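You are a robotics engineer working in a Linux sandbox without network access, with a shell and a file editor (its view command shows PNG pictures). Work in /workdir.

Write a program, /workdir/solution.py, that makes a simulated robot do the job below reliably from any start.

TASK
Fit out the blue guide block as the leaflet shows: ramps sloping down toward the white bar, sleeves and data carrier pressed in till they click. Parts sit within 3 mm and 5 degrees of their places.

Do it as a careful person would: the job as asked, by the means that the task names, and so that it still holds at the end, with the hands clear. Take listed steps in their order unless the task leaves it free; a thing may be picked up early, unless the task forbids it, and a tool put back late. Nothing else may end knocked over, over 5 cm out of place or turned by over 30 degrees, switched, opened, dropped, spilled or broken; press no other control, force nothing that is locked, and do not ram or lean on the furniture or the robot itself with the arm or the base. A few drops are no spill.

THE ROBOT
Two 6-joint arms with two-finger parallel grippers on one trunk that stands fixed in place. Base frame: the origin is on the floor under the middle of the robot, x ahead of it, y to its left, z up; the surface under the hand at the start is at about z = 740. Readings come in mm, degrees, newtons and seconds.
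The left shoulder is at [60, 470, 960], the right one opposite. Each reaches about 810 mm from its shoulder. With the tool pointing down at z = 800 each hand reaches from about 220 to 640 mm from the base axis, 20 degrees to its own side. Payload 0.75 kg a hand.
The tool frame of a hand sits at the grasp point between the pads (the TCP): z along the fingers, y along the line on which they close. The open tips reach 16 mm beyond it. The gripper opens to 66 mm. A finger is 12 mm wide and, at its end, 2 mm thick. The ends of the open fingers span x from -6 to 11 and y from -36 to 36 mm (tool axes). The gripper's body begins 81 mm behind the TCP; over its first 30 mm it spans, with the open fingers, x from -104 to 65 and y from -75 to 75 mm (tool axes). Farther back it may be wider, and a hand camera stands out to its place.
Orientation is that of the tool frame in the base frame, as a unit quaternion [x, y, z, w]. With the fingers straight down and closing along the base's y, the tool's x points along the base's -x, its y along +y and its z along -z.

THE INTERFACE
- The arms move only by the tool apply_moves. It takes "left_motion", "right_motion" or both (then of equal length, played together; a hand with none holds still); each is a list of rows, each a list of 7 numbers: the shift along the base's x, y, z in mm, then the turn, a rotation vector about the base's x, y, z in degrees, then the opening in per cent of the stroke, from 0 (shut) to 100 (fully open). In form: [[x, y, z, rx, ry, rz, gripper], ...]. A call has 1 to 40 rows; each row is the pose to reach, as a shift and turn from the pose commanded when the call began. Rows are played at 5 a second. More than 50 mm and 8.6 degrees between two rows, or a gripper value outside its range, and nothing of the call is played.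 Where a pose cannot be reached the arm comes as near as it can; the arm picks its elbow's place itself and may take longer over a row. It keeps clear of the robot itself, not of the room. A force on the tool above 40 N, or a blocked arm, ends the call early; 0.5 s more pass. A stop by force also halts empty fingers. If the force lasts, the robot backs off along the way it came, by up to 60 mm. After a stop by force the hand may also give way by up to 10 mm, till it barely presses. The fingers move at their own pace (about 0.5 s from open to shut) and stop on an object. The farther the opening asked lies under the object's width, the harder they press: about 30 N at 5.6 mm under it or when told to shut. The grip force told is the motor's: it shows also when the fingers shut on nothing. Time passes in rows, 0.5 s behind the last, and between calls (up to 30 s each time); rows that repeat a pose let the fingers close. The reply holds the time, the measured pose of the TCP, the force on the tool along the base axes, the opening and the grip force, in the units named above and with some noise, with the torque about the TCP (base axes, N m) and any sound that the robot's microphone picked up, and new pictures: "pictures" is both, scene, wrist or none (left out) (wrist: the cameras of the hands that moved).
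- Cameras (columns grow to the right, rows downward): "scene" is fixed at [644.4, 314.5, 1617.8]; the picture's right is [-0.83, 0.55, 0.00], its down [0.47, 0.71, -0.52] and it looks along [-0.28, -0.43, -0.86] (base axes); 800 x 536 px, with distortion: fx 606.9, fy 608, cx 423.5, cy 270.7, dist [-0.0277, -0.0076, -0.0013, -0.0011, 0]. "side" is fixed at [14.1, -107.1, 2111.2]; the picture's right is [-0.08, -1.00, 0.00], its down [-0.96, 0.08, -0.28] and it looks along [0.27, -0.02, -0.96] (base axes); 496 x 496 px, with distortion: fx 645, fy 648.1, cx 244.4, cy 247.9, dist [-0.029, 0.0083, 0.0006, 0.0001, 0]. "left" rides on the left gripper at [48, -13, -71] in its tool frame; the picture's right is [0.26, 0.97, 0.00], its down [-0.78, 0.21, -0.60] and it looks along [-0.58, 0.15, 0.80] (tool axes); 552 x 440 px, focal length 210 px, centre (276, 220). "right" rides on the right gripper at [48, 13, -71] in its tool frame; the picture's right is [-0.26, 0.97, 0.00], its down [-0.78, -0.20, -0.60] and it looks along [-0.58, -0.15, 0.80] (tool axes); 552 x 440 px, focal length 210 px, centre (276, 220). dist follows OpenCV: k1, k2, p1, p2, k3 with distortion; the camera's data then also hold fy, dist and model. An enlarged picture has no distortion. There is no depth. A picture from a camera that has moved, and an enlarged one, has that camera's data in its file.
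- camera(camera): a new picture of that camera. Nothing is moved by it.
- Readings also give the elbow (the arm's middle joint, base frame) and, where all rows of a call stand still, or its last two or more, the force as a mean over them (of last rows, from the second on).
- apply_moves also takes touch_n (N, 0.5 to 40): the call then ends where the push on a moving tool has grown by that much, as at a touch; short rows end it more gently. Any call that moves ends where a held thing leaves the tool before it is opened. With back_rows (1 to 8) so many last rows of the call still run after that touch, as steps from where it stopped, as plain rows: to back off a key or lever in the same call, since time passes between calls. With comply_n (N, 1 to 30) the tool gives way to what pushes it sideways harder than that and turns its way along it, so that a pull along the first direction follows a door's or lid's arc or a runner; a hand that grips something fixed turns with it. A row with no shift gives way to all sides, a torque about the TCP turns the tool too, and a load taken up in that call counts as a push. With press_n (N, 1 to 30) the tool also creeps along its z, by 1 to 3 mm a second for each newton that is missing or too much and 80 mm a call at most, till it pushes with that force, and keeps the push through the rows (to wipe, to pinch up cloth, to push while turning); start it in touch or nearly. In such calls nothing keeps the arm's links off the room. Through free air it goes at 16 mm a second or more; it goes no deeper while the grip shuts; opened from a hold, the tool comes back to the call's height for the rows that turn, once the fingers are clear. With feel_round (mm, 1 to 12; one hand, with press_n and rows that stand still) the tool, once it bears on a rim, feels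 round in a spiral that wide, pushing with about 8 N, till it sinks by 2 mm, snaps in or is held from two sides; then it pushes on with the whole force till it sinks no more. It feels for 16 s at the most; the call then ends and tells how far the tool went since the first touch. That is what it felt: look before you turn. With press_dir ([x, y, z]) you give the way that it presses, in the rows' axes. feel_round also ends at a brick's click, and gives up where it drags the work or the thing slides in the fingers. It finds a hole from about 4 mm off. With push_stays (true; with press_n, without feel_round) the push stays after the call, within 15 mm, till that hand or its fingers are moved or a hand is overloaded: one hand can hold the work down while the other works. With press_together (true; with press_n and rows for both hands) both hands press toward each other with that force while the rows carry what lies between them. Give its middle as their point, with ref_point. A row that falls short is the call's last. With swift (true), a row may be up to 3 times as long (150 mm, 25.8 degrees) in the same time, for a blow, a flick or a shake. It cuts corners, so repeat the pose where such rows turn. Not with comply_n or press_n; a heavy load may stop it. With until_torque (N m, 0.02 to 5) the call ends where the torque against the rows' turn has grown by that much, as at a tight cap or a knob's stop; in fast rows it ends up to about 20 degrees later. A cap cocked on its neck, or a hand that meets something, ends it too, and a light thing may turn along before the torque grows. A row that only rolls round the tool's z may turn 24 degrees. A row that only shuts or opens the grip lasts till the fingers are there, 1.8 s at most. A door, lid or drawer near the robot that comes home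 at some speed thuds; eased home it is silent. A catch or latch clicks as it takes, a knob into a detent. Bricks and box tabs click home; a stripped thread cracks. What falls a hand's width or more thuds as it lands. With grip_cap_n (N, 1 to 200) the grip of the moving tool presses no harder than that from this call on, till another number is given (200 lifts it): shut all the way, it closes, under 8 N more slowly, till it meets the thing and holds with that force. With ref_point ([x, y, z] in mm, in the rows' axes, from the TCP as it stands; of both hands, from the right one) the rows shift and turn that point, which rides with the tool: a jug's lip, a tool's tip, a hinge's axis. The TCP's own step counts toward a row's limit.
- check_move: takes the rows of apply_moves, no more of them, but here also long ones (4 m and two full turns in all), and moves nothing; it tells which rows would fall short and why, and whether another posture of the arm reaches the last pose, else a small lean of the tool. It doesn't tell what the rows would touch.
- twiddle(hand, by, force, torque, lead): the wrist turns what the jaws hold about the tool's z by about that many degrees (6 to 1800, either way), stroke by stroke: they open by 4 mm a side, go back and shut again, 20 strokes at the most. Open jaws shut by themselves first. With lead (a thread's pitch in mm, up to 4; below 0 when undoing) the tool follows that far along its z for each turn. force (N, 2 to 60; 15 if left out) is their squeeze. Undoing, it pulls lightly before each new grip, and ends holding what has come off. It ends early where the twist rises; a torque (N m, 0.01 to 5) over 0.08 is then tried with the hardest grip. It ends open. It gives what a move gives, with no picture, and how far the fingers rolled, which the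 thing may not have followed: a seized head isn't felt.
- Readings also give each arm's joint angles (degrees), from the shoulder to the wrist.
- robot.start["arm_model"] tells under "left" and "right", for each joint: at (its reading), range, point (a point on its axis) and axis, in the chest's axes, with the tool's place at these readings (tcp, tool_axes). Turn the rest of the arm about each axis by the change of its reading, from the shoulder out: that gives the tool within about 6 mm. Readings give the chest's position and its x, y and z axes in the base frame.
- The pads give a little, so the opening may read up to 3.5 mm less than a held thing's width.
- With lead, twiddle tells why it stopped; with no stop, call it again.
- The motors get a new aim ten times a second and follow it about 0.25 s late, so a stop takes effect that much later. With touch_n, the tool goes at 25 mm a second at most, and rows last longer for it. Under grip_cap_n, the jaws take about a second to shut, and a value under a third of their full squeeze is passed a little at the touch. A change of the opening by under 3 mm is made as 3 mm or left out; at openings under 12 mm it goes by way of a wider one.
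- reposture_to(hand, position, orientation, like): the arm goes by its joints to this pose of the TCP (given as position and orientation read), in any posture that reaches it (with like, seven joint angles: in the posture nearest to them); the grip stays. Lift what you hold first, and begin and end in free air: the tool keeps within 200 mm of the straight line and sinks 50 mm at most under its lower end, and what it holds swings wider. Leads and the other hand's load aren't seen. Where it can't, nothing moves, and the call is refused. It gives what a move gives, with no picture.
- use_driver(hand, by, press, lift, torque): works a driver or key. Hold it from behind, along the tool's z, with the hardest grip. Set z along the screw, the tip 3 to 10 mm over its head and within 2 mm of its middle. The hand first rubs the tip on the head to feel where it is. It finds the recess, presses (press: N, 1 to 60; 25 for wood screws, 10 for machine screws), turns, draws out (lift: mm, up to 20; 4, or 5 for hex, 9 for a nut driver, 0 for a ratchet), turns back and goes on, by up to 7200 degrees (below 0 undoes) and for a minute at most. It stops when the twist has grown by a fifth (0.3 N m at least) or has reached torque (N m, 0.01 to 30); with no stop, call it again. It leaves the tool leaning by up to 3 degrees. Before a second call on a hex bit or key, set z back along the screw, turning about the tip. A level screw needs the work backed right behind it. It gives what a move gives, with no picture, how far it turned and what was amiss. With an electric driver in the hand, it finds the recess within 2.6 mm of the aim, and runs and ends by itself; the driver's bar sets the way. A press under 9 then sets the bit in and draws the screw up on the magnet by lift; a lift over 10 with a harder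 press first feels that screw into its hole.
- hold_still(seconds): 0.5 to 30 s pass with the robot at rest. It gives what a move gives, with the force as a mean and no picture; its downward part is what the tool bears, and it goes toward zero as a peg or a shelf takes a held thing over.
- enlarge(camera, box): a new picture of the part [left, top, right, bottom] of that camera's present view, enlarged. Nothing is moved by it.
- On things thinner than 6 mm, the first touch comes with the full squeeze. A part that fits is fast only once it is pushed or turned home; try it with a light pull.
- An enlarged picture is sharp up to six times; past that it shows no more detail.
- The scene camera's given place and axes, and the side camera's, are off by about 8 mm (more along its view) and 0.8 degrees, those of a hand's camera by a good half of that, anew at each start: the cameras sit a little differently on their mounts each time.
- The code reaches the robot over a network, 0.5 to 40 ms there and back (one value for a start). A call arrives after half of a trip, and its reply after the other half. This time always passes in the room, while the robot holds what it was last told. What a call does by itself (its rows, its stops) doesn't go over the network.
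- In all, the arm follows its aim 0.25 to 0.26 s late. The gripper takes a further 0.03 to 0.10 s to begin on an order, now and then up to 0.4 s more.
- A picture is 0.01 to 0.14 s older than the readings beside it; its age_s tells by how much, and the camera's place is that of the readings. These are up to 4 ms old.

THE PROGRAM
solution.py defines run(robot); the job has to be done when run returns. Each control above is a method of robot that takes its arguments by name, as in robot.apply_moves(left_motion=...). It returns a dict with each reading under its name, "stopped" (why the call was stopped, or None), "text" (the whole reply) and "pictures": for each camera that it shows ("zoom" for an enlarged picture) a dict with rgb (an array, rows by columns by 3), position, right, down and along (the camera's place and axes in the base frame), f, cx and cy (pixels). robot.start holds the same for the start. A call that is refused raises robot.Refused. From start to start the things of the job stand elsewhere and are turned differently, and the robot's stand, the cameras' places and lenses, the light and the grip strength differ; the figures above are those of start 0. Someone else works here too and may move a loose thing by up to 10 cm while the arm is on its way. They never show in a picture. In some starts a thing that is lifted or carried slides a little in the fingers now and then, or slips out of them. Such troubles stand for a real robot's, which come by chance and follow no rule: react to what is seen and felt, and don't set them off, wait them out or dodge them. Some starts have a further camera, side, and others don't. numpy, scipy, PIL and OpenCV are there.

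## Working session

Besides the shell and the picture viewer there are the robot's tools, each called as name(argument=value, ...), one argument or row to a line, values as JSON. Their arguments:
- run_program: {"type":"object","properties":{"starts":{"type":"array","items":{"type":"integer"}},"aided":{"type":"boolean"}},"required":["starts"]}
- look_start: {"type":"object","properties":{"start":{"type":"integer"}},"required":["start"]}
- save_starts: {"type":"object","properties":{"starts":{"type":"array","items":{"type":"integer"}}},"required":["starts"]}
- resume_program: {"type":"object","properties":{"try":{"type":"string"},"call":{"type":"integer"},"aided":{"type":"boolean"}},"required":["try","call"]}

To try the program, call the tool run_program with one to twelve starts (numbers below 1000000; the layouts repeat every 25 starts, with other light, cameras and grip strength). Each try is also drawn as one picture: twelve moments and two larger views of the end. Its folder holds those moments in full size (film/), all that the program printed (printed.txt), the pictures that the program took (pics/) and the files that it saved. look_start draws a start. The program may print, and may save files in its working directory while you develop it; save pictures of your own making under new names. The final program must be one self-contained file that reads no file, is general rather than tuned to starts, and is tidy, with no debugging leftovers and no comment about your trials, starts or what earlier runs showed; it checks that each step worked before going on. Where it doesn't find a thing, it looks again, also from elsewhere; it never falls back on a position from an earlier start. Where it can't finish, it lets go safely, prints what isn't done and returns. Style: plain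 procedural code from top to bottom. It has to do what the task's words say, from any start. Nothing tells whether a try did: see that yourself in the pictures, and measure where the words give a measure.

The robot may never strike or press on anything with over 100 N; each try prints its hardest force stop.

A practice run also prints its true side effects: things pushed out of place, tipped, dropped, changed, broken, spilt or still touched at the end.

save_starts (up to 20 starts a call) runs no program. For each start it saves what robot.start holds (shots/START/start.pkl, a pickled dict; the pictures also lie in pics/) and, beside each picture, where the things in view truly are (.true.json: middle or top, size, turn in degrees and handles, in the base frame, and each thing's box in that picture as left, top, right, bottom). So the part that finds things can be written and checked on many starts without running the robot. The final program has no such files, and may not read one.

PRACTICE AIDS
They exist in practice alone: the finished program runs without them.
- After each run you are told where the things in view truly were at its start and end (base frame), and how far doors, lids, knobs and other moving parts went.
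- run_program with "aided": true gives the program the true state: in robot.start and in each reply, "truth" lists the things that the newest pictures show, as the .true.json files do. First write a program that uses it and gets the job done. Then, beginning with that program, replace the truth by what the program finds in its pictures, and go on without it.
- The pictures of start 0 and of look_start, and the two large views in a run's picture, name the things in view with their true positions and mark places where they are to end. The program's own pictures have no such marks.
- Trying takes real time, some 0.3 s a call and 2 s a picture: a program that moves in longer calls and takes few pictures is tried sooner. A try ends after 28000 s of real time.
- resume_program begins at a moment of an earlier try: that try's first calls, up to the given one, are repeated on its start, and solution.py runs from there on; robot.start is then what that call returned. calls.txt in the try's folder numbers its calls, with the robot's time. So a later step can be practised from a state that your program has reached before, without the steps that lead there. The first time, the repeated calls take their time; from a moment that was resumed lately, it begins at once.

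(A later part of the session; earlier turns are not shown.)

```bash
cd /workdir && sed -n 520,1130p solution.py
```

```text
        picture = dict(picture, rgb=cv2.undistort(picture["rgb"], lens[0], np.array(picture["dist"]), None, lens[1]))
    view = dict(make_view(picture, None), camera=camera, given=given_eye(picture))
    if camera in SIDE:
        view.update(joints=ARM[camera]["joints"], opening=ARM[camera]["opening"])
    view["eye"] = camera_pose(view)
    return view


def finger_covers(view):
    if view["camera"] not in SIDE:
        return []
    hulls = [hull_planes(finger_corners(view["opening"], side)) for side in (-1, 1)]
    return [(view["eye"] @ inverse(mount(view["camera"], KNOWN["values"])), hulls)]


def learn(view, slots, covers, least_count, least_share):
    """Fit the block, whose pose in a view follows from the unknowns, and refine these by it. Gives the fit, or None."""
    values, doubt = KNOWN["values"], KNOWN["doubt"]
    eye = view["eye"] = camera_pose(view)

    def apparent(values):
        return eye @ inverse(camera_pose(view, values)) @ block_pose(values)

    prior = apparent(values)
    rates = slopes(lambda v: gap(prior, apparent(v)), values, slots)
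    noise = spread_about(prior, eye, [.5, .5, .5, .12, .12, .12])
    spread = rates @ doubt[np.ix_(slots, slots)] @ rates.T + noise
    found = fit_widely(view, BLOCK, prior, spread, covers)
    if found["count"] < least_count or found["share"] < least_share:
        return None
    blur = noise + np.linalg.inv(found["info"] + 1e-4 * np.linalg.inv(spread))
    seen = np.linalg.solve(found["info"] + 1e-4 * np.linalg.inv(spread),
                           (found["info"] + np.linalg.inv(spread)) @ gap(prior, found["pose"]))
    better = values
    for _ in range(3):
        rates = slopes(lambda v: gap(prior, apparent(v)), better, slots)
        gain = doubt[:, slots] @ rates.T @ np.linalg.inv(rates @ doubt[np.ix_(slots, slots)] @ rates.T + blur)
        better = values + gain @ (seen - gap(prior, apparent(better)) + rates @ (better - values)[slots])
    doubt = doubt - gain @ rates @ doubt[slots]
    KNOWN.update(values=better, doubt=(doubt + doubt.T) / 2)
    view["eye"] = camera_pose(view)
    return dict(found, pose=view["eye"] @ inverse(eye) @ found["pose"])


def see_block(view, covers=(), least=80):
    """Learn from the block in a view; if it is not where it should be, try again with less trust in what is known."""
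    slots, doubt = np.r_[SLOTS["block"], SLOTS[view["camera"]]], KNOWN["doubt"]
    covers = finger_covers(view) + list(covers)
    found = learn(view, slots, covers, least, .5)
    if not found:
        KNOWN["doubt"] = doubt + np.diag(np.isin(np.arange(len(doubt)), slots) * (.25 * FIRST_DOUBT) ** 2)
        found = learn(view, slots, covers, max(least, 80), .62)
    if not found:
        KNOWN["doubt"] = doubt
    return found


def look(robot, camera):
    return as_view(camera, robot.camera(camera=camera)["pictures"][camera])


def look_closer(robot, camera, point, times):
    """An enlarged view round a point of the world."""
    whole = as_view(camera, LENSES[camera])
    size = np.array(whole["rgb"].shape[1::-1])
    half = size / 2 / times
    middle = np.clip(pixels(whole, point)[0], half, size - half)
    reply = robot.enlarge(camera=camera, box=np.r_[middle - half, middle + half].tolist())
    return as_view(camera, reply["pictures"]["zoom"])


# ---------------------------------------------------------------- room for the hand
# An obstacle is a convex piece, given by its planes in the base frame.

SCENE = {
    "parts": [],            # the known parts: kind, pose, and their place in the block once they are home
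    "leaflet": [],          # its pose, once it is found
    "block's home": None,   # where the block stood at first
    "confirmed": False,     # the block has just been found anew
    "hand": "left",         # the hand at work
    "place": None,          # the place that is being filled
    "clicked": set(),       # the places at which a click was heard
    "shunned": [],          # the hands and tool poses that have failed
    "disproved": [],        # the poses of supposed parts that were not there
    "fallen": False,        # a part may have fallen over
    "vain searches": 0,     # how often a part was sought all over and not found
    "shaken": False,        # the last action ended in a setback
}
TIP = np.array([3.1, 0.0, 16.0])
HAND_PIECES = [box(-26, 28, -76, 76, -98, -75), box(38, 66, -24, 24, -92, -67),
               prism(28, (-100, -92), (-114, -113), (-100, -137), (-30, -128), (-30, -115)),
               box(-38, 30, -30, 30, -240, -98)]
BLOCK_BULK = np.vstack([rectangle(0, 0, 190, 83), rectangle(0, 0, 196, 86) + (TABLE_Z - BLOCK_Z) * UP])
STAND_BULK = box(-300, 185, -610, 610, 700, 835)
LEAFLET_BULK = prism(210, (-97, 0), (97, 0), (46, 267), (40, 267))
PART_BULK = {"carrier": np.vstack([ring(19, z, 8) for z in (0, 22)]), "ramp": box(-23.8, 23.8, -8.8, 8.8, 0, 38),
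             "flat": box(-23.8, 23.8, -8.8, 8.8, 0, 38), "sleeve": np.vstack([ring(12.7, z, 8) for z in (0, 27)])}
TABLE_AND_WALLS = [np.array([[0, 0, 1, -TABLE_Z]]), np.array([[0, 1, 0, 700.0]]), np.array([[-1, 0, 0, 870.0]])]


def surface_points(corners, spacing):
    points = [corners]
    for a, b, c in corners[ConvexHull(corners).simplices]:
        n = int(np.linalg.norm([b - a, c - a, c - b], axis=1).max() / spacing * 2) + 1
        points += [[a + (b - a) * i / n + (c - a) * j / n for i in range(n + 1) for j in range(n + 1 - i)]]
    points = np.vstack(points)
    first = np.unique((points / spacing).round(), axis=0, return_index=True)[1]
    return points[np.union1d(first, np.arange(len(corners)))]


def hand_points():
    """Points on the shut hand, each with the side to which it goes when the fingers open."""
    finger = surface_points(FINGER_CORNERS, 12)
    body = np.vstack([surface_points(piece, spacing) for piece, spacing in zip(HAND_PIECES, (32, 24, 32, 70))])
    return np.vstack([np.c_[points * [1, side or 1, 1], np.full(len(points), side)]
                      for points, side in ((finger, -1), (finger, 1), (body, 0))])


HAND_POINTS = hand_points()


def obstacles_but(*parts):
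    things = [(block_pose(), BLOCK_BULK), (np.eye(4), STAND_BULK)]
    things += [(T, LEAFLET_BULK) for T in SCENE["leaflet"]]
    things += [(other["pose"], PART_BULK[other["kind"]]) for other in SCENE["parts"]
               if not any(other is part for part in parts)]
    return TABLE_AND_WALLS + [hull_planes(carry(T, corners)) for T, corners in things]


def clearances(tools, openings, obstacles, load=np.zeros((0, 3))):
    """For each tool pose and each obstacle the room between them, less an allowance that grows from the tips back."""
    local = np.vstack([HAND_POINTS, np.c_[load, np.zeros(len(load))]])
    allowance = np.clip(1 + .05 * (TIP[2] - local[:, 2]), 1, 8).astype(np.float32)
    frames = np.concatenate([tools[:, :3, :3], tools[:, :3, 1:2] * np.reshape(openings, (-1, 1, 1)) / 2], axis=2)
    points = (frames @ local.T + tools[:, :3, 3:]).astype(np.float32)
    room = np.full((len(tools), len(obstacles)), 60.0)
    for i, planes in enumerate(obstacles):
        planes = planes.astype(np.float32)
        near = (carry(np.eye(4), tools[:, :3, 3] - 80 * tools[:, :3, 2]) @ planes[:, :3].T + planes[:, 3]).max(1) < 200
        room[near, i] = ((planes[:, :3] @ points[near] + planes[:, 3:]).max(1) - allowance).min(1)
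    return room


def strain(hand, tools, openings, obstacles, cant=0):
    """How awkward each of these tool poses is to work in: by lean, joint limits and lack of room."""
    margin = np.minimum(joint_margin(joints_for(hand, tools)), joint_margin(joints_for(hand, raised(tools, 40))))
    lean = np.degrees(np.arccos(np.clip(-tools[:, 2, 2], -1, 1)))
    cost = (lean / 30) ** 2 + 4 * np.maximum(0, 1 - margin / 16) ** 2
    usable = (margin > 2) & (lean < 61) & (abs(tools[:, 2, 1]) < np.sin(np.radians(abs(cant) + 11)))
    room = clearances(tools[usable], np.broadcast_to(openings, len(tools))[usable], obstacles)
    cost[usable] += np.where(room < 0, np.inf, 1.5 * np.maximum(0, 1 - room / 10) ** 2).sum(1)
    for other_hand, T in SCENE["shunned"]:
        alike = (np.linalg.norm(tools[:, :3, 3] - T[:3, 3], axis=1) < 20) & (abs(tools[:, :3, 1] @ T[:3, 1]) > .9)
        cost += (other_hand == hand) * alike * (1 + 2 * ((tools[:, :3, :3] * T[:3, :3]).sum((1, 2)) > 2.85))
    return np.where(usable, cost, np.inf)


# ---------------------------------------------------------------- choosing grips and routes

# The leaflet's steps: what goes where in the block.
STEPS = ([("carrier", (0, 0))] + [("ramp" if x < 0 else "flat", (x, y)) for x, y in POCKETS]
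         + [("sleeve", hole) for hole in CORNER_HOLES])
SPARE_OPENING = 12.0
PINCH = TIP - 5 * UP
ROUND = ("carrier", "sleeve")


def grips(*pinches):
    """Tool poses in a part's frame, the widths held and the drawbacks. A pinch is: axis, middle, width, drawback."""
    frames = {"y": np.eye(3), "x": turn("z", 90), "z": turn("x", 90)}
    flips = (0, 180) if len({axis for axis, *_ in pinches}) > 1 else (0,)
    found = [(pose(frames[axis] @ turn("y", angle) @ turn("z", flip), middle) @ shift(*-PINCH), width, drawback)
             for axis, middle, width, drawback in pinches for flip in flips for angle in np.arange(0, 360, 7.5)]
    return [np.array(column, float) for column in zip(*found)]


def resting(kind, *rotations):
    """The poses in which a part rests on the plane z = 0, with its middle over the origin."""
    corners = SHAPES[kind]["corners"]
    middle = corners[:, 2].max() / 2 * UP
    return [pose(R, -(R @ middle) * [1, 1, 0] - (corners @ R[2]).min() * UP) for R in rotations]


GRIPS = {"carrier": grips(("y", (0, 0, 17.5), 36, 0), ("y", (0, 0, 6.5), 29, 2)),
         "sleeve": grips(("y", (0, 0, 22.5), 24, 0), ("y", (0, 0, 9), 15, 2)),
         "ramp": grips(("y", (4, 0, 27), 17, 0), ("y", (13, 0, 30), 17, 1), ("x", (0, 0, 22.5), 47, 1),
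                       ("z", (12, 0, 19), 38, 1)),
         "flat": grips(("y", (0, 0, 29), 17, 0), ("y", (13, 0, 30), 17, 1), ("x", (0, 0, 29), 47, .5),
                       ("z", (0, 0, 19), 38, 1))}
SPINS = {kind: np.array([pose(turn("z", a)) for a in np.arange(0, 360, step)])
         for kind, step in (("carrier", 10), ("sleeve", 10), ("ramp", 360), ("flat", 180))}
RESTS = {"carrier": resting("carrier", np.eye(3), turn("y", 180), turn("y", 72.4)),
         "sleeve": resting("sleeve", np.eye(3), turn("y", 180), turn("y", 75.2)),
         "flat": resting("flat", np.eye(3), turn("y", 180), turn("x", 90), turn("y", 90)),
         "ramp": resting("ramp", np.eye(3), turn("y", 207), turn("x", 90), turn("x", -90), turn("y", 90),
                         turn("y", -90))}
# How deep a part sits in the block, and how deep it is when the fingers let go.
SEAT_DEPTH = {"carrier": 12.0, "sleeve": 18.0, "ramp": 20.0, "flat": 20.0}
RELEASE_DEPTH = {"carrier": 8.0, "sleeve": 12.5, "ramp": 13.0, "flat": 15.0}
# Bare places on the block's top, where a part can stand while it changes hands or grips.
WAY_PLACES = [(x, y) for x in (-132, 132) for y in (-32, 0, 32)] + [(x, y) for x in (-22, 22) for y in (-54, 54)]


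def seat_pose(kind, place):
    return block_pose() @ shift(*place, -SEAT_DEPTH[kind])


def height_of(kind):
    return PART_BULK[kind][:, 2].max()


def middle_of(kind, T):
    return carry(T, height_of(kind) / 2 * UP)


def spins_freely(kind, T):
    return kind in ROUND and abs(T[2, 2]) > .97


def hold_strains(kind, T, obstacles, twist=0, cant=0):
    """For each hand, spin and grip the strain of holding a part at T, and the tool's poses.

    The fingers may come down askew, twisted about the upright or canted so that one is lower
    than the other; they then turn the part as they shut.
    """
    local, widths, drawbacks = GRIPS[kind]
    tools = (T @ SPINS[kind])[:, None] @ local @ shift(*PINCH)
    level = abs(tools[..., 2, 1]) < .2
    canted = Rotation.from_rotvec(cant * np.cross(UP, tools[..., :3, 1]).reshape(-1, 3), degrees=True).as_matrix()
    tools[..., :3, :3] = turn("z", twist) @ canted.reshape(level.shape + (3, 3)) @ tools[..., :3, :3]
    tools = tools @ shift(*-PINCH)
    openings = np.tile(widths, (len(tools), 1)) + SPARE_OPENING + (abs(twist) + abs(cant)) / 2
    costs = np.full((2,) + level.shape, np.inf)
    costs[:, level] = [strain(hand, tools[level], openings[level], obstacles, cant) for hand in SIDE]
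    askew = (twist / np.where(widths > 30, 5, 12)) ** 2 + (cant / np.where(widths > 20, 3, 8)) ** 2
    return costs + drawbacks + askew, tools


def pick_strains(part, cants=(0, -8, 8, -16, 16, -24, 24)):
    """As hold_strains, for taking up a part where it lies: by skew, hand, spin and grip."""
    twists = (0,) if spins_freely(part["kind"], part["pose"]) else (0, -7, 7, -15, 15, -25, 25, -35, 35)
    skews, obstacles = list(itertools.product(twists, cants)), obstacles_but(part)
    costs, tools = zip(*(hold_strains(part["kind"], part["pose"], obstacles, *skew) for skew in skews))
    return np.array(costs), np.array(tools), skews


def way_poses(kind, upright, obstacles):
    """Poses on the block's top in which a part can be set down."""
    poses = [block_pose() @ pose(turn("z", angle), (x, y, 0)) @ rest for rest in RESTS[kind][:1 if upright else None]
             for x, y in WAY_PLACES for angle in range(0, 1 if spins_freely(kind, rest) else 360, 30)]
    outline = surface_points(PART_BULK[kind], 12)
    others = obstacles[len(TABLE_AND_WALLS) + 1:]
    return [T for T in poses
            if all((carry(T, outline) @ planes[:, :3].T + planes[:, 3]).max(1).min() > 6 for planes in others)]


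def plan_route(part, goal):
    """The easiest way to get a part to the goal, perhaps setting it down once or twice on the way.

    Gives how to take it up, and the stops (poses in the block's frame) with the strain from each of them on.
    """
    kind, obstacles = part["kind"], obstacles_but(part)
    first, tools, skews = pick_strains(part)
    stops = [goal] + way_poses(kind, part["pose"][2, 2] > .9, obstacles)
    costs = np.array([hold_strains(kind, raised(T, i > 0), obstacles)[0].min(1) for i, T in enumerate(stops)])
    onward = np.r_[0, np.full(len(stops) - 1, np.inf)]
    for _ in range(3):
        by_grip = (costs + onward[:, None, None]).min(0)
        onward[1:] = (costs[1:] + by_grip).min((1, 2)) + 3
    total = first + (costs + onward[:, None, None]).min(0)[:, None]
    skew, hand, spin, grip = np.unravel_index(total.argmin(), total.shape)
    local, width, _ = (column[grip] for column in GRIPS[kind])
    return {"cost": total.min(), "pick": first[skew, hand, spin, grip], "hand": list(SIDE)[hand],
            "tool": tools[skew, spin, grip], "grip": SPINS[kind][spin] @ local, "width": width,
            "skew": np.abs(skews[skew]).sum(),
            "stops": inverse(block_pose()) @ np.array(stops), "onward": onward}


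def choose_stop(hand, part):
    """The best of its route's stops for a part as it is held: the stop's number, and the pose in the block's frame.

    A camera that looks toward the block's middle sees more of the block.
< truncated lines 283-290 >
... = costs.reshape(poses.shape[:2]) + np.minimum(route["onward"], 50)[:, None]
    stop, spin = np.unravel_index(costs.argmin(), costs.shape)
    return (stop, poses[stop, spin]) if np.isfinite(costs.min()) else (None, None)


# ---------------------------------------------------------------- moving
# "aim" is the pose last commanded; the soft joints come to rest "lag" away from it.

FULL_OPENING, FULL_REACH, TRAVEL_Z = 66.2, 604.5, 880.0
SLOW_ENDING = (1, .6, .3, .12, .04, .015, .005, .002, 0)
USUAL_LAG = np.array([-.15, .5, 0, 0, .3, 0])


class Setback(Exception):
    """A step did not go as planned."""


def note(reply):
    for hand in SIDE:
        ARM[hand].update(joints=read_joints(hand, reply), readings=list(reply[hand + "_joint angles"]),
                         opening=reply[hand + "_gripper_width"], force=np.array(reply[hand + "_ft_force"]))
    if "snap" in str(reply.get("heard")):
        SCENE["clicked"].add(SCENE["place"])
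    return reply


def tool_now(hand):
    return tool_pose(hand, ARM[hand]["joints"])


def unstretched(hand, aim):
    """An aim, drawn in toward the shoulder where the arm would be all but straight."""
    wrist = carry(aim, -HAND_LENGTH * UP) - shoulder(hand)
    return shift(*unit(wrist) * min(0, FULL_REACH - np.linalg.norm(wrist))) @ aim


def play(robot, hand, aims):
    """Command the tool through these poses."""
    arm, aims = ARM[hand], [unstretched(hand, T) for T in aims]
    while aims:
        count = (len(aims) - 1) % 16 + 1
        start = arm["aim"]
        rows = [np.r_[T[:3, 3] - start[:3, 3], rotation_vector(T[:3, :3] @ start[:3, :3].T), arm["grip"]].tolist()
                for T in aims[:count]]
        reply = note(robot.apply_moves(**{hand + "_motion": rows}))
        arm["aim"], aims = aims[count - 1], aims[count:]
        if reply["stopped"] or "out of reach" in reply["text"]:
            arm.update(aim=chain(hand, arm["joints"] - arm["lag"])[0], adrift=True)
            raise Setback(f"the {hand} arm did not get there: {reply['stopped'] or 'out of reach'}")


def aims_along(path, stride=45.0):
    """Poses along a path (a function of 0 to 1), near enough to each other to be rows."""
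    count = 1
    while True:
        poses = [path(s) for s in np.linspace(0, 1, count + 1)]
        steps = np.array([gap(a, b) for a, b in zip(poses, poses[1:])])
        excess = (np.linalg.norm(steps.reshape(-1, 2, 3), axis=2) / [stride, 7]).max()
        if excess <= 1:
            return poses[1:]
        count = max(count + 1, int(count * excess))


def straight(start, end, stride=45.0):
    way = gap(start, end)
    return aims_along(lambda s: start @ nudge(s * way), stride)


def aim_for(hand, tool):
    q = joints_for(hand, tool)
    if joint_margin(q) < -8:
        raise Setback(f"the {hand} arm does not reach")
    return chain(hand, q - ARM[hand]["lag"])[0]


def aimed_joints(hand):
    return unchain(hand, ARM[hand]["aim"])


def set_grip(robot, hand, opening):
    ARM[hand]["grip"] = float(np.clip(100 * opening / FULL_OPENING, 0, 100))
    play(robot, hand, [ARM[hand]["aim"]] * 2)


def load_of(hand):
    """The corners of what a hand holds, in the tool's frame."""
    part = ARM[hand]["holds"]
    return carry(part["held"], PART_BULK[part["kind"]]) if part else np.zeros((0, 3))


def nearest_reached(hand, tool):
    """A tool pose, drawn in toward the shoulder where the arm is too short for it."""
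    inward = unit((shoulder(hand) - tool[:3, 3]) * [1, 1, 0])
    choices = np.array([shift(*(inward * d)) @ tool for d in range(0, 200, 4)])
    return choices[np.argmax(joints_for(hand, choices)[:, 2] > LOWEST[2] + 4)]


def height_lacking(hand, tool):
    """How much higher a tool pose has to be for travel."""
    return TRAVEL_Z - carry(tool, np.vstack([HAND_POINTS[:, :3], load_of(hand)]))[:, 2].min()


def aloft(hand, tool):
    """The aim for a tool pose that is raised to the height for travel."""
    return aim_for(hand, nearest_reached(hand, raised(tool, max(0, height_lacking(hand, tool)))))


def lift(robot, hand):
    """Straight up to the height for travel, gently at first."""
    start, here = ARM[hand]["aim"], tool_now(hand)
    lacking = height_lacking(hand, here)
    if lacking > 15:
        freed = raised(start, min(lacking, 30))
        play(robot, hand, straight(start, freed, 15) + straight(freed, aloft(hand, raised(here, lacking + 12))))


def travel(robot, hand, tool):
    """Go to above a tool pose, by the joints, arching up and inward as far as the things on the way ask."""
    lift(robot, hand)
    start, end = aimed_joints(hand), unchain(hand, aloft(hand, tool))
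    obstacles, best = obstacles_but(ARM[hand]["holds"]), None
    for shoulder_back, elbow_in in ((0, 0), (5, 0), (14, 10), (24, 22), (36, 36)):
        arch = np.array([0, -shoulder_back, elbow_in, 0, shoulder_back - elbow_in, 0])
        path = [np.clip(start + (end - start) * np.clip(1.4 * s - .2, 0, 1) + arch * min(1, 5 * s, 5 - 5 * s),
                        np.minimum(LOWEST, np.minimum(start, end)), np.maximum(HIGHEST, np.maximum(start, end)))
                for s in np.linspace(0, 1, 21)]
        tools = np.array([tool_pose(hand, q + ARM[hand]["lag"]) for q in path])
        room = clearances(tools, ARM[hand]["opening"], obstacles, load_of(hand)).min(1)
        if best is None or room[2:-2].min() > best[0]:
            best = room[2:-2].min(), path if shoulder_back else [start, end]
        if best[0] > min(22, room[0] - 2, room[-1] - 2):
            break
    path = np.array(best[1])
    marks = np.linspace(0, 1, len(path))
    play(robot, hand, aims_along(lambda s: chain(hand, [np.interp(s, marks, q) for q in path.T])[0]))


def come_down(robot, hand, aim):
    """Reach an aim from above, each big joint turning the same way every time, so that friction acts the same."""
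    arm, q = ARM[hand], unchain(hand, unstretched(hand, aim))
    run_up = chain(hand, q - [1.2, 4.5, 2.5, 0, 0, 0])[2] - chain(hand, q)[2]
    play(robot, hand, straight(arm["aim"], shift(*run_up) @ aim) + [shift(*(run_up * s)) @ aim for s in SLOW_ENDING])
    arm["lag"] = np.clip(arm["joints"] - q, USUAL_LAG - 1.2, USUAL_LAG + 1.2)


def approach(robot, hand, tool):
    """Bring a hand to a tool pose from above."""
    way = gap(tool_now(hand), tool)
    if np.linalg.norm(way[:3]) > 45 or np.linalg.norm(way[3:]) > 15:
        travel(robot, hand, tool)
    come_down(robot, hand, aim_for(hand, tool))


def miss_of(hand, tool, point):
    """How far a point that rides with the tool is from where it would be at this tool pose."""
    return carry(tool, point) - carry(tool_now(hand), point)


def line_up(robot, hand, tool, point, within):
    """Bring a point that rides with the tool to its place at this tool pose, to within so many mm sideways.

    The arm comes to rest a little differently each time, so each miss is corrected less than the last.
    """
    come_down(robot, hand, aim_for(hand, tool))
    for tries, share in enumerate((1, .6, .5, .4, .4, .4, .4)):
        miss, twist = miss_of(hand, tool, point), np.linalg.norm(gap(tool, tool_now(hand))[3:])
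        if np.linalg.norm(miss[:2]) < within * (1 + tries / 6) and abs(miss[2]) < 2.5 and twist < 1.3:
            return
        come_down(robot, hand, aim_for(hand, tool) if twist > 1.3 else shift(*share * miss) @ ARM[hand]["aim"])


def sink(robot, hand, tool, point):
    """Go straight on down to the height of a tool pose. Gives how far above it the tool stays."""
    start, depth = ARM[hand]["aim"], min(0, miss_of(hand, tool, point)[2])
    steps = np.r_[np.linspace(0, .9, int(abs(depth) / 4) + 2)[1:], .97, .99, 1]
    play(robot, hand, [raised(start, depth * s) for s in steps])
    return -miss_of(hand, tool, point)[2]


def gets_down(robot, hand, tool, point):
    """Sink to the height of a tool pose, at a second go if the joints stick. Tells whether it is reached."""
    return sink(robot, hand, tool, point) < 2.5 or sink(robot, hand, tool, point) < 3.5


def facing(azimuth, tilt, roll):
    """The tool's axes when it points down, leans by tilt toward the azimuth and is rolled about its z."""
    return turn("z", azimuth) @ turn("y", 180 - tilt) @ turn("z", roll)


def pointing_at(hand, place, tilt, roll, distance):
    """The tool pose that points at a place from this far, leaning away from the shoulder."""
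    return pose(facing(heading(place - shoulder(hand)), tilt, roll), place) @ shift(0, 0, -distance)


def park(robot, hand):
    spot = pointing_at(hand, np.array([290, 450 * SIDE[hand], 1030]), 0, 0, 0)
    if np.linalg.norm(gap(spot, tool_now(hand))[:3]) > 40:
        travel(robot, hand, spot)


def make_way(robot, hand):
    """Park the other arm, so that this one has the table to itself."""
    park(robot, "left" if hand == "right" else "right")
    SCENE["hand"] = hand


def anchor_aim(robot, hand):
    """Command the pose at which a hand stands in free air, so that the aim is known for certain."""
    arm = ARM[hand]
    arm.update(aim=chain(hand, arm["joints"] - arm["lag"])[0], adrift=False)
    try:
        note(robot.reposture_to(hand=hand, position=arm["aim"][:3, 3].tolist(), like=arm["readings"],
                                orientation=Rotation.from_matrix(arm["aim"][:3, :3]).as_quat().tolist()))
    except robot.Refused as refusal:
        print(refusal)


def take_over(robot):
    """Note how the robot stands at the start. Gives the first views."""
    note(robot.start)
    LENSES.update(robot.start["pictures"])
    views = [as_view(camera, picture) for camera, picture in LENSES.items()]
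    for hand, arm in ARM.items():
        arm.update(lag=USUAL_LAG, grip=100.0, holds=None)
        anchor_aim(robot, hand)
    return views


# ---------------------------------------------------------------- finding things

# What a fit needs to count as a part: the share of its outline, the number of edge samples, and its range of shades.
LOOKS = {"carrier": (.6, 33, .3, 9), "sleeve": (.55, 70, .3, 9), "ramp": (.68, 55, 0, .55), "flat": (.68, 55, .5, 9)}


def part_covers(view, but=None):
    return finger_covers(view) + [(part["pose"], SHAPES[part["kind"]]["hulls"])
                                  for part in SCENE["parts"] if part is not but]


def covers_in(view, but=None):
    """What may hide a part in a view: the fingers, the other parts, the block and the furniture."""
    return part_covers(view, but) + [(np.eye(4), obstacles_but(*SCENE["parts"])[len(TABLE_AND_WALLS):])]


def from_above(view, z, step):
    """The view laid out on the plane at height z: its points, their colours, and which of them it shows."""
    x, y = np.meshgrid(np.arange(180, 830, step), np.arange(-690, 590, step), indexing="ij")
    points = np.stack([x, y, np.full(x.shape, z)], -1)
    return points, colours_at(blurred(view, .7), pixels(view, points)[0]), in_picture(view, points, 6)


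def find_block(view):
    """Look for the block anywhere in a view: a broad blue patch with the block's edges and a white bar at one end."""
    points, image, shown = from_above(view, BLOCK_Z, 5.0)
    blue = cv2.GaussianBlur(1.0 * (shown & (image[..., 2] > 1.6 * image[..., 0] + 8)), (0, 0), 13)
    middle = points.reshape(-1, 3)[blue.argmax()]
    guesses = [pose(turn("z", angle), middle) for angle in range(0, 180, 4)]
    T = search(view, BLOCK, guesses, part_covers(view), 70, 7, (8, 6, 1, 3))["pose"]
    bars = carry(T, [[[x, y, 0] for y in range(-40, 41, 10)] for x in (-176, 176)])
    white = np.median(colours_at(blurred(view, .7), pixels(view, bars)[0])[..., 0], axis=1)
    if white.max() < max(2 * white.min(), .8 * view["level"]) or not in_picture(view, bars[white.argmax()]).all():
        return False
    before = {name: value.copy() for name, value in KNOWN.items()}
    forget("block", [*T[:2, 3], heading(T[:, 0]) + 180 * white.argmax()])
    if see_block(view, part_covers(view), 250):
        return True
    KNOWN.update(before)
    return False


def find_leaflet(view):
    """The leaflet's board stands beyond the block and faces the robot."""
    guesses = [pose(turn("z", angle), (x, y, TABLE_Z)) for angle in range(-24, 25, 3)
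               for x in range(630, 880, 60) for y in range(-390, 270, 60)]
    return search(view, LEAFLET, guesses, covers_in(view), 30, 7.5, (8, 4, .7, 3))


def sites_in(view, z):
    """Places on the plane at height z where edges of several directions meet, as they do round a part."""
    points, image, shown = from_above(view, z + 15, 2.0)
    across, along = (cv2.Sobel(cv2.GaussianBlur(image, (0, 0), .8), -1, k, 1 - k) / 3 for k in (1, 0))
    weight = shown / ((across ** 2 + along ** 2).sum(-1) + (.12 * view["level"]) ** 2)
    a, b, c = (cv2.GaussianBlur((u * v).sum(-1) * weight, (0, 0), 5.5)
               for u, v in ((across, across), (across, along), (along, along)))
    busy = (a + c) / 2 - np.hypot((a - c) / 2, b)
    peaks = (busy == cv2.dilate(busy, np.ones((13, 13)))) & (busy > .07)
    sites = points[peaks][np.argsort(-busy[peaks])]
    return sites[~hidden(sites, view["eye"][:3, 3], covers_in(view), 0)] - 15 * UP


def convincing(view, kind, found, expected=False):
    """Whether a fit has found enough of a part's outline, round a patch of the right shade that is not blue."""
    least_share, least_count, darkest, brightest = LOOKS[kind]
    if expected:
        least_share, least_count, darkest, brightest = .56, least_count / 3, darkest / 2, 1.4 * brightest
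    inner = carry(found["pose"], PART_BULK[kind] * [.6, .6, .3] + .62 * height_of(kind) * UP)
    colour = np.median(colours_at(blurred(view, 2), pixels(view, inner)[0]), axis=0)[:3]
    return (found["share"] > least_share and found["count"] > least_count
            and darkest < colour.max() / view["level"] < brightest and colour[2] < 2.3 * colour[0] + 8)


def new_part(kind, T):
    return {"kind": kind, "pose": T, "seat": None}


def is_news(view, kind, T):
    """Whether a part seen at T is neither one that is known, nor one that a closer look has disproved."""
    eye, middle = view["eye"][:3, 3], middle_of(kind, T)
    known = [middle_of(kind, part["pose"]) for part in SCENE["parts"] if part["kind"] == kind]
    return (all(np.linalg.norm(np.cross(unit(middle - eye), other - eye)) > 20 for other in known)
            and not any(np.linalg.norm(middle_of(kind, other) - middle) < 8 and other[:3, 2] @ T[:3, 2] > .96
                        for other in SCENE["disproved"]))


def identify(view, site, kinds):
    """The unknown part that explains a site best, or None. One that has fallen over must fit clearly better."""
    covers, candidates = covers_in(view), []
    for kind in kinds:
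        for fallen, rest in enumerate(RESTS[kind][:None if SCENE["fallen"] else 1]):
            angles = [0] if spins_freely(kind, rest) else range(0, 360, 15)
            guesses = [pose(turn("z", angle), site) @ rest for angle in angles]
            found = search(view, SHAPES[kind], guesses, covers, 30, 1.5 if kind in ROUND else 3,
```

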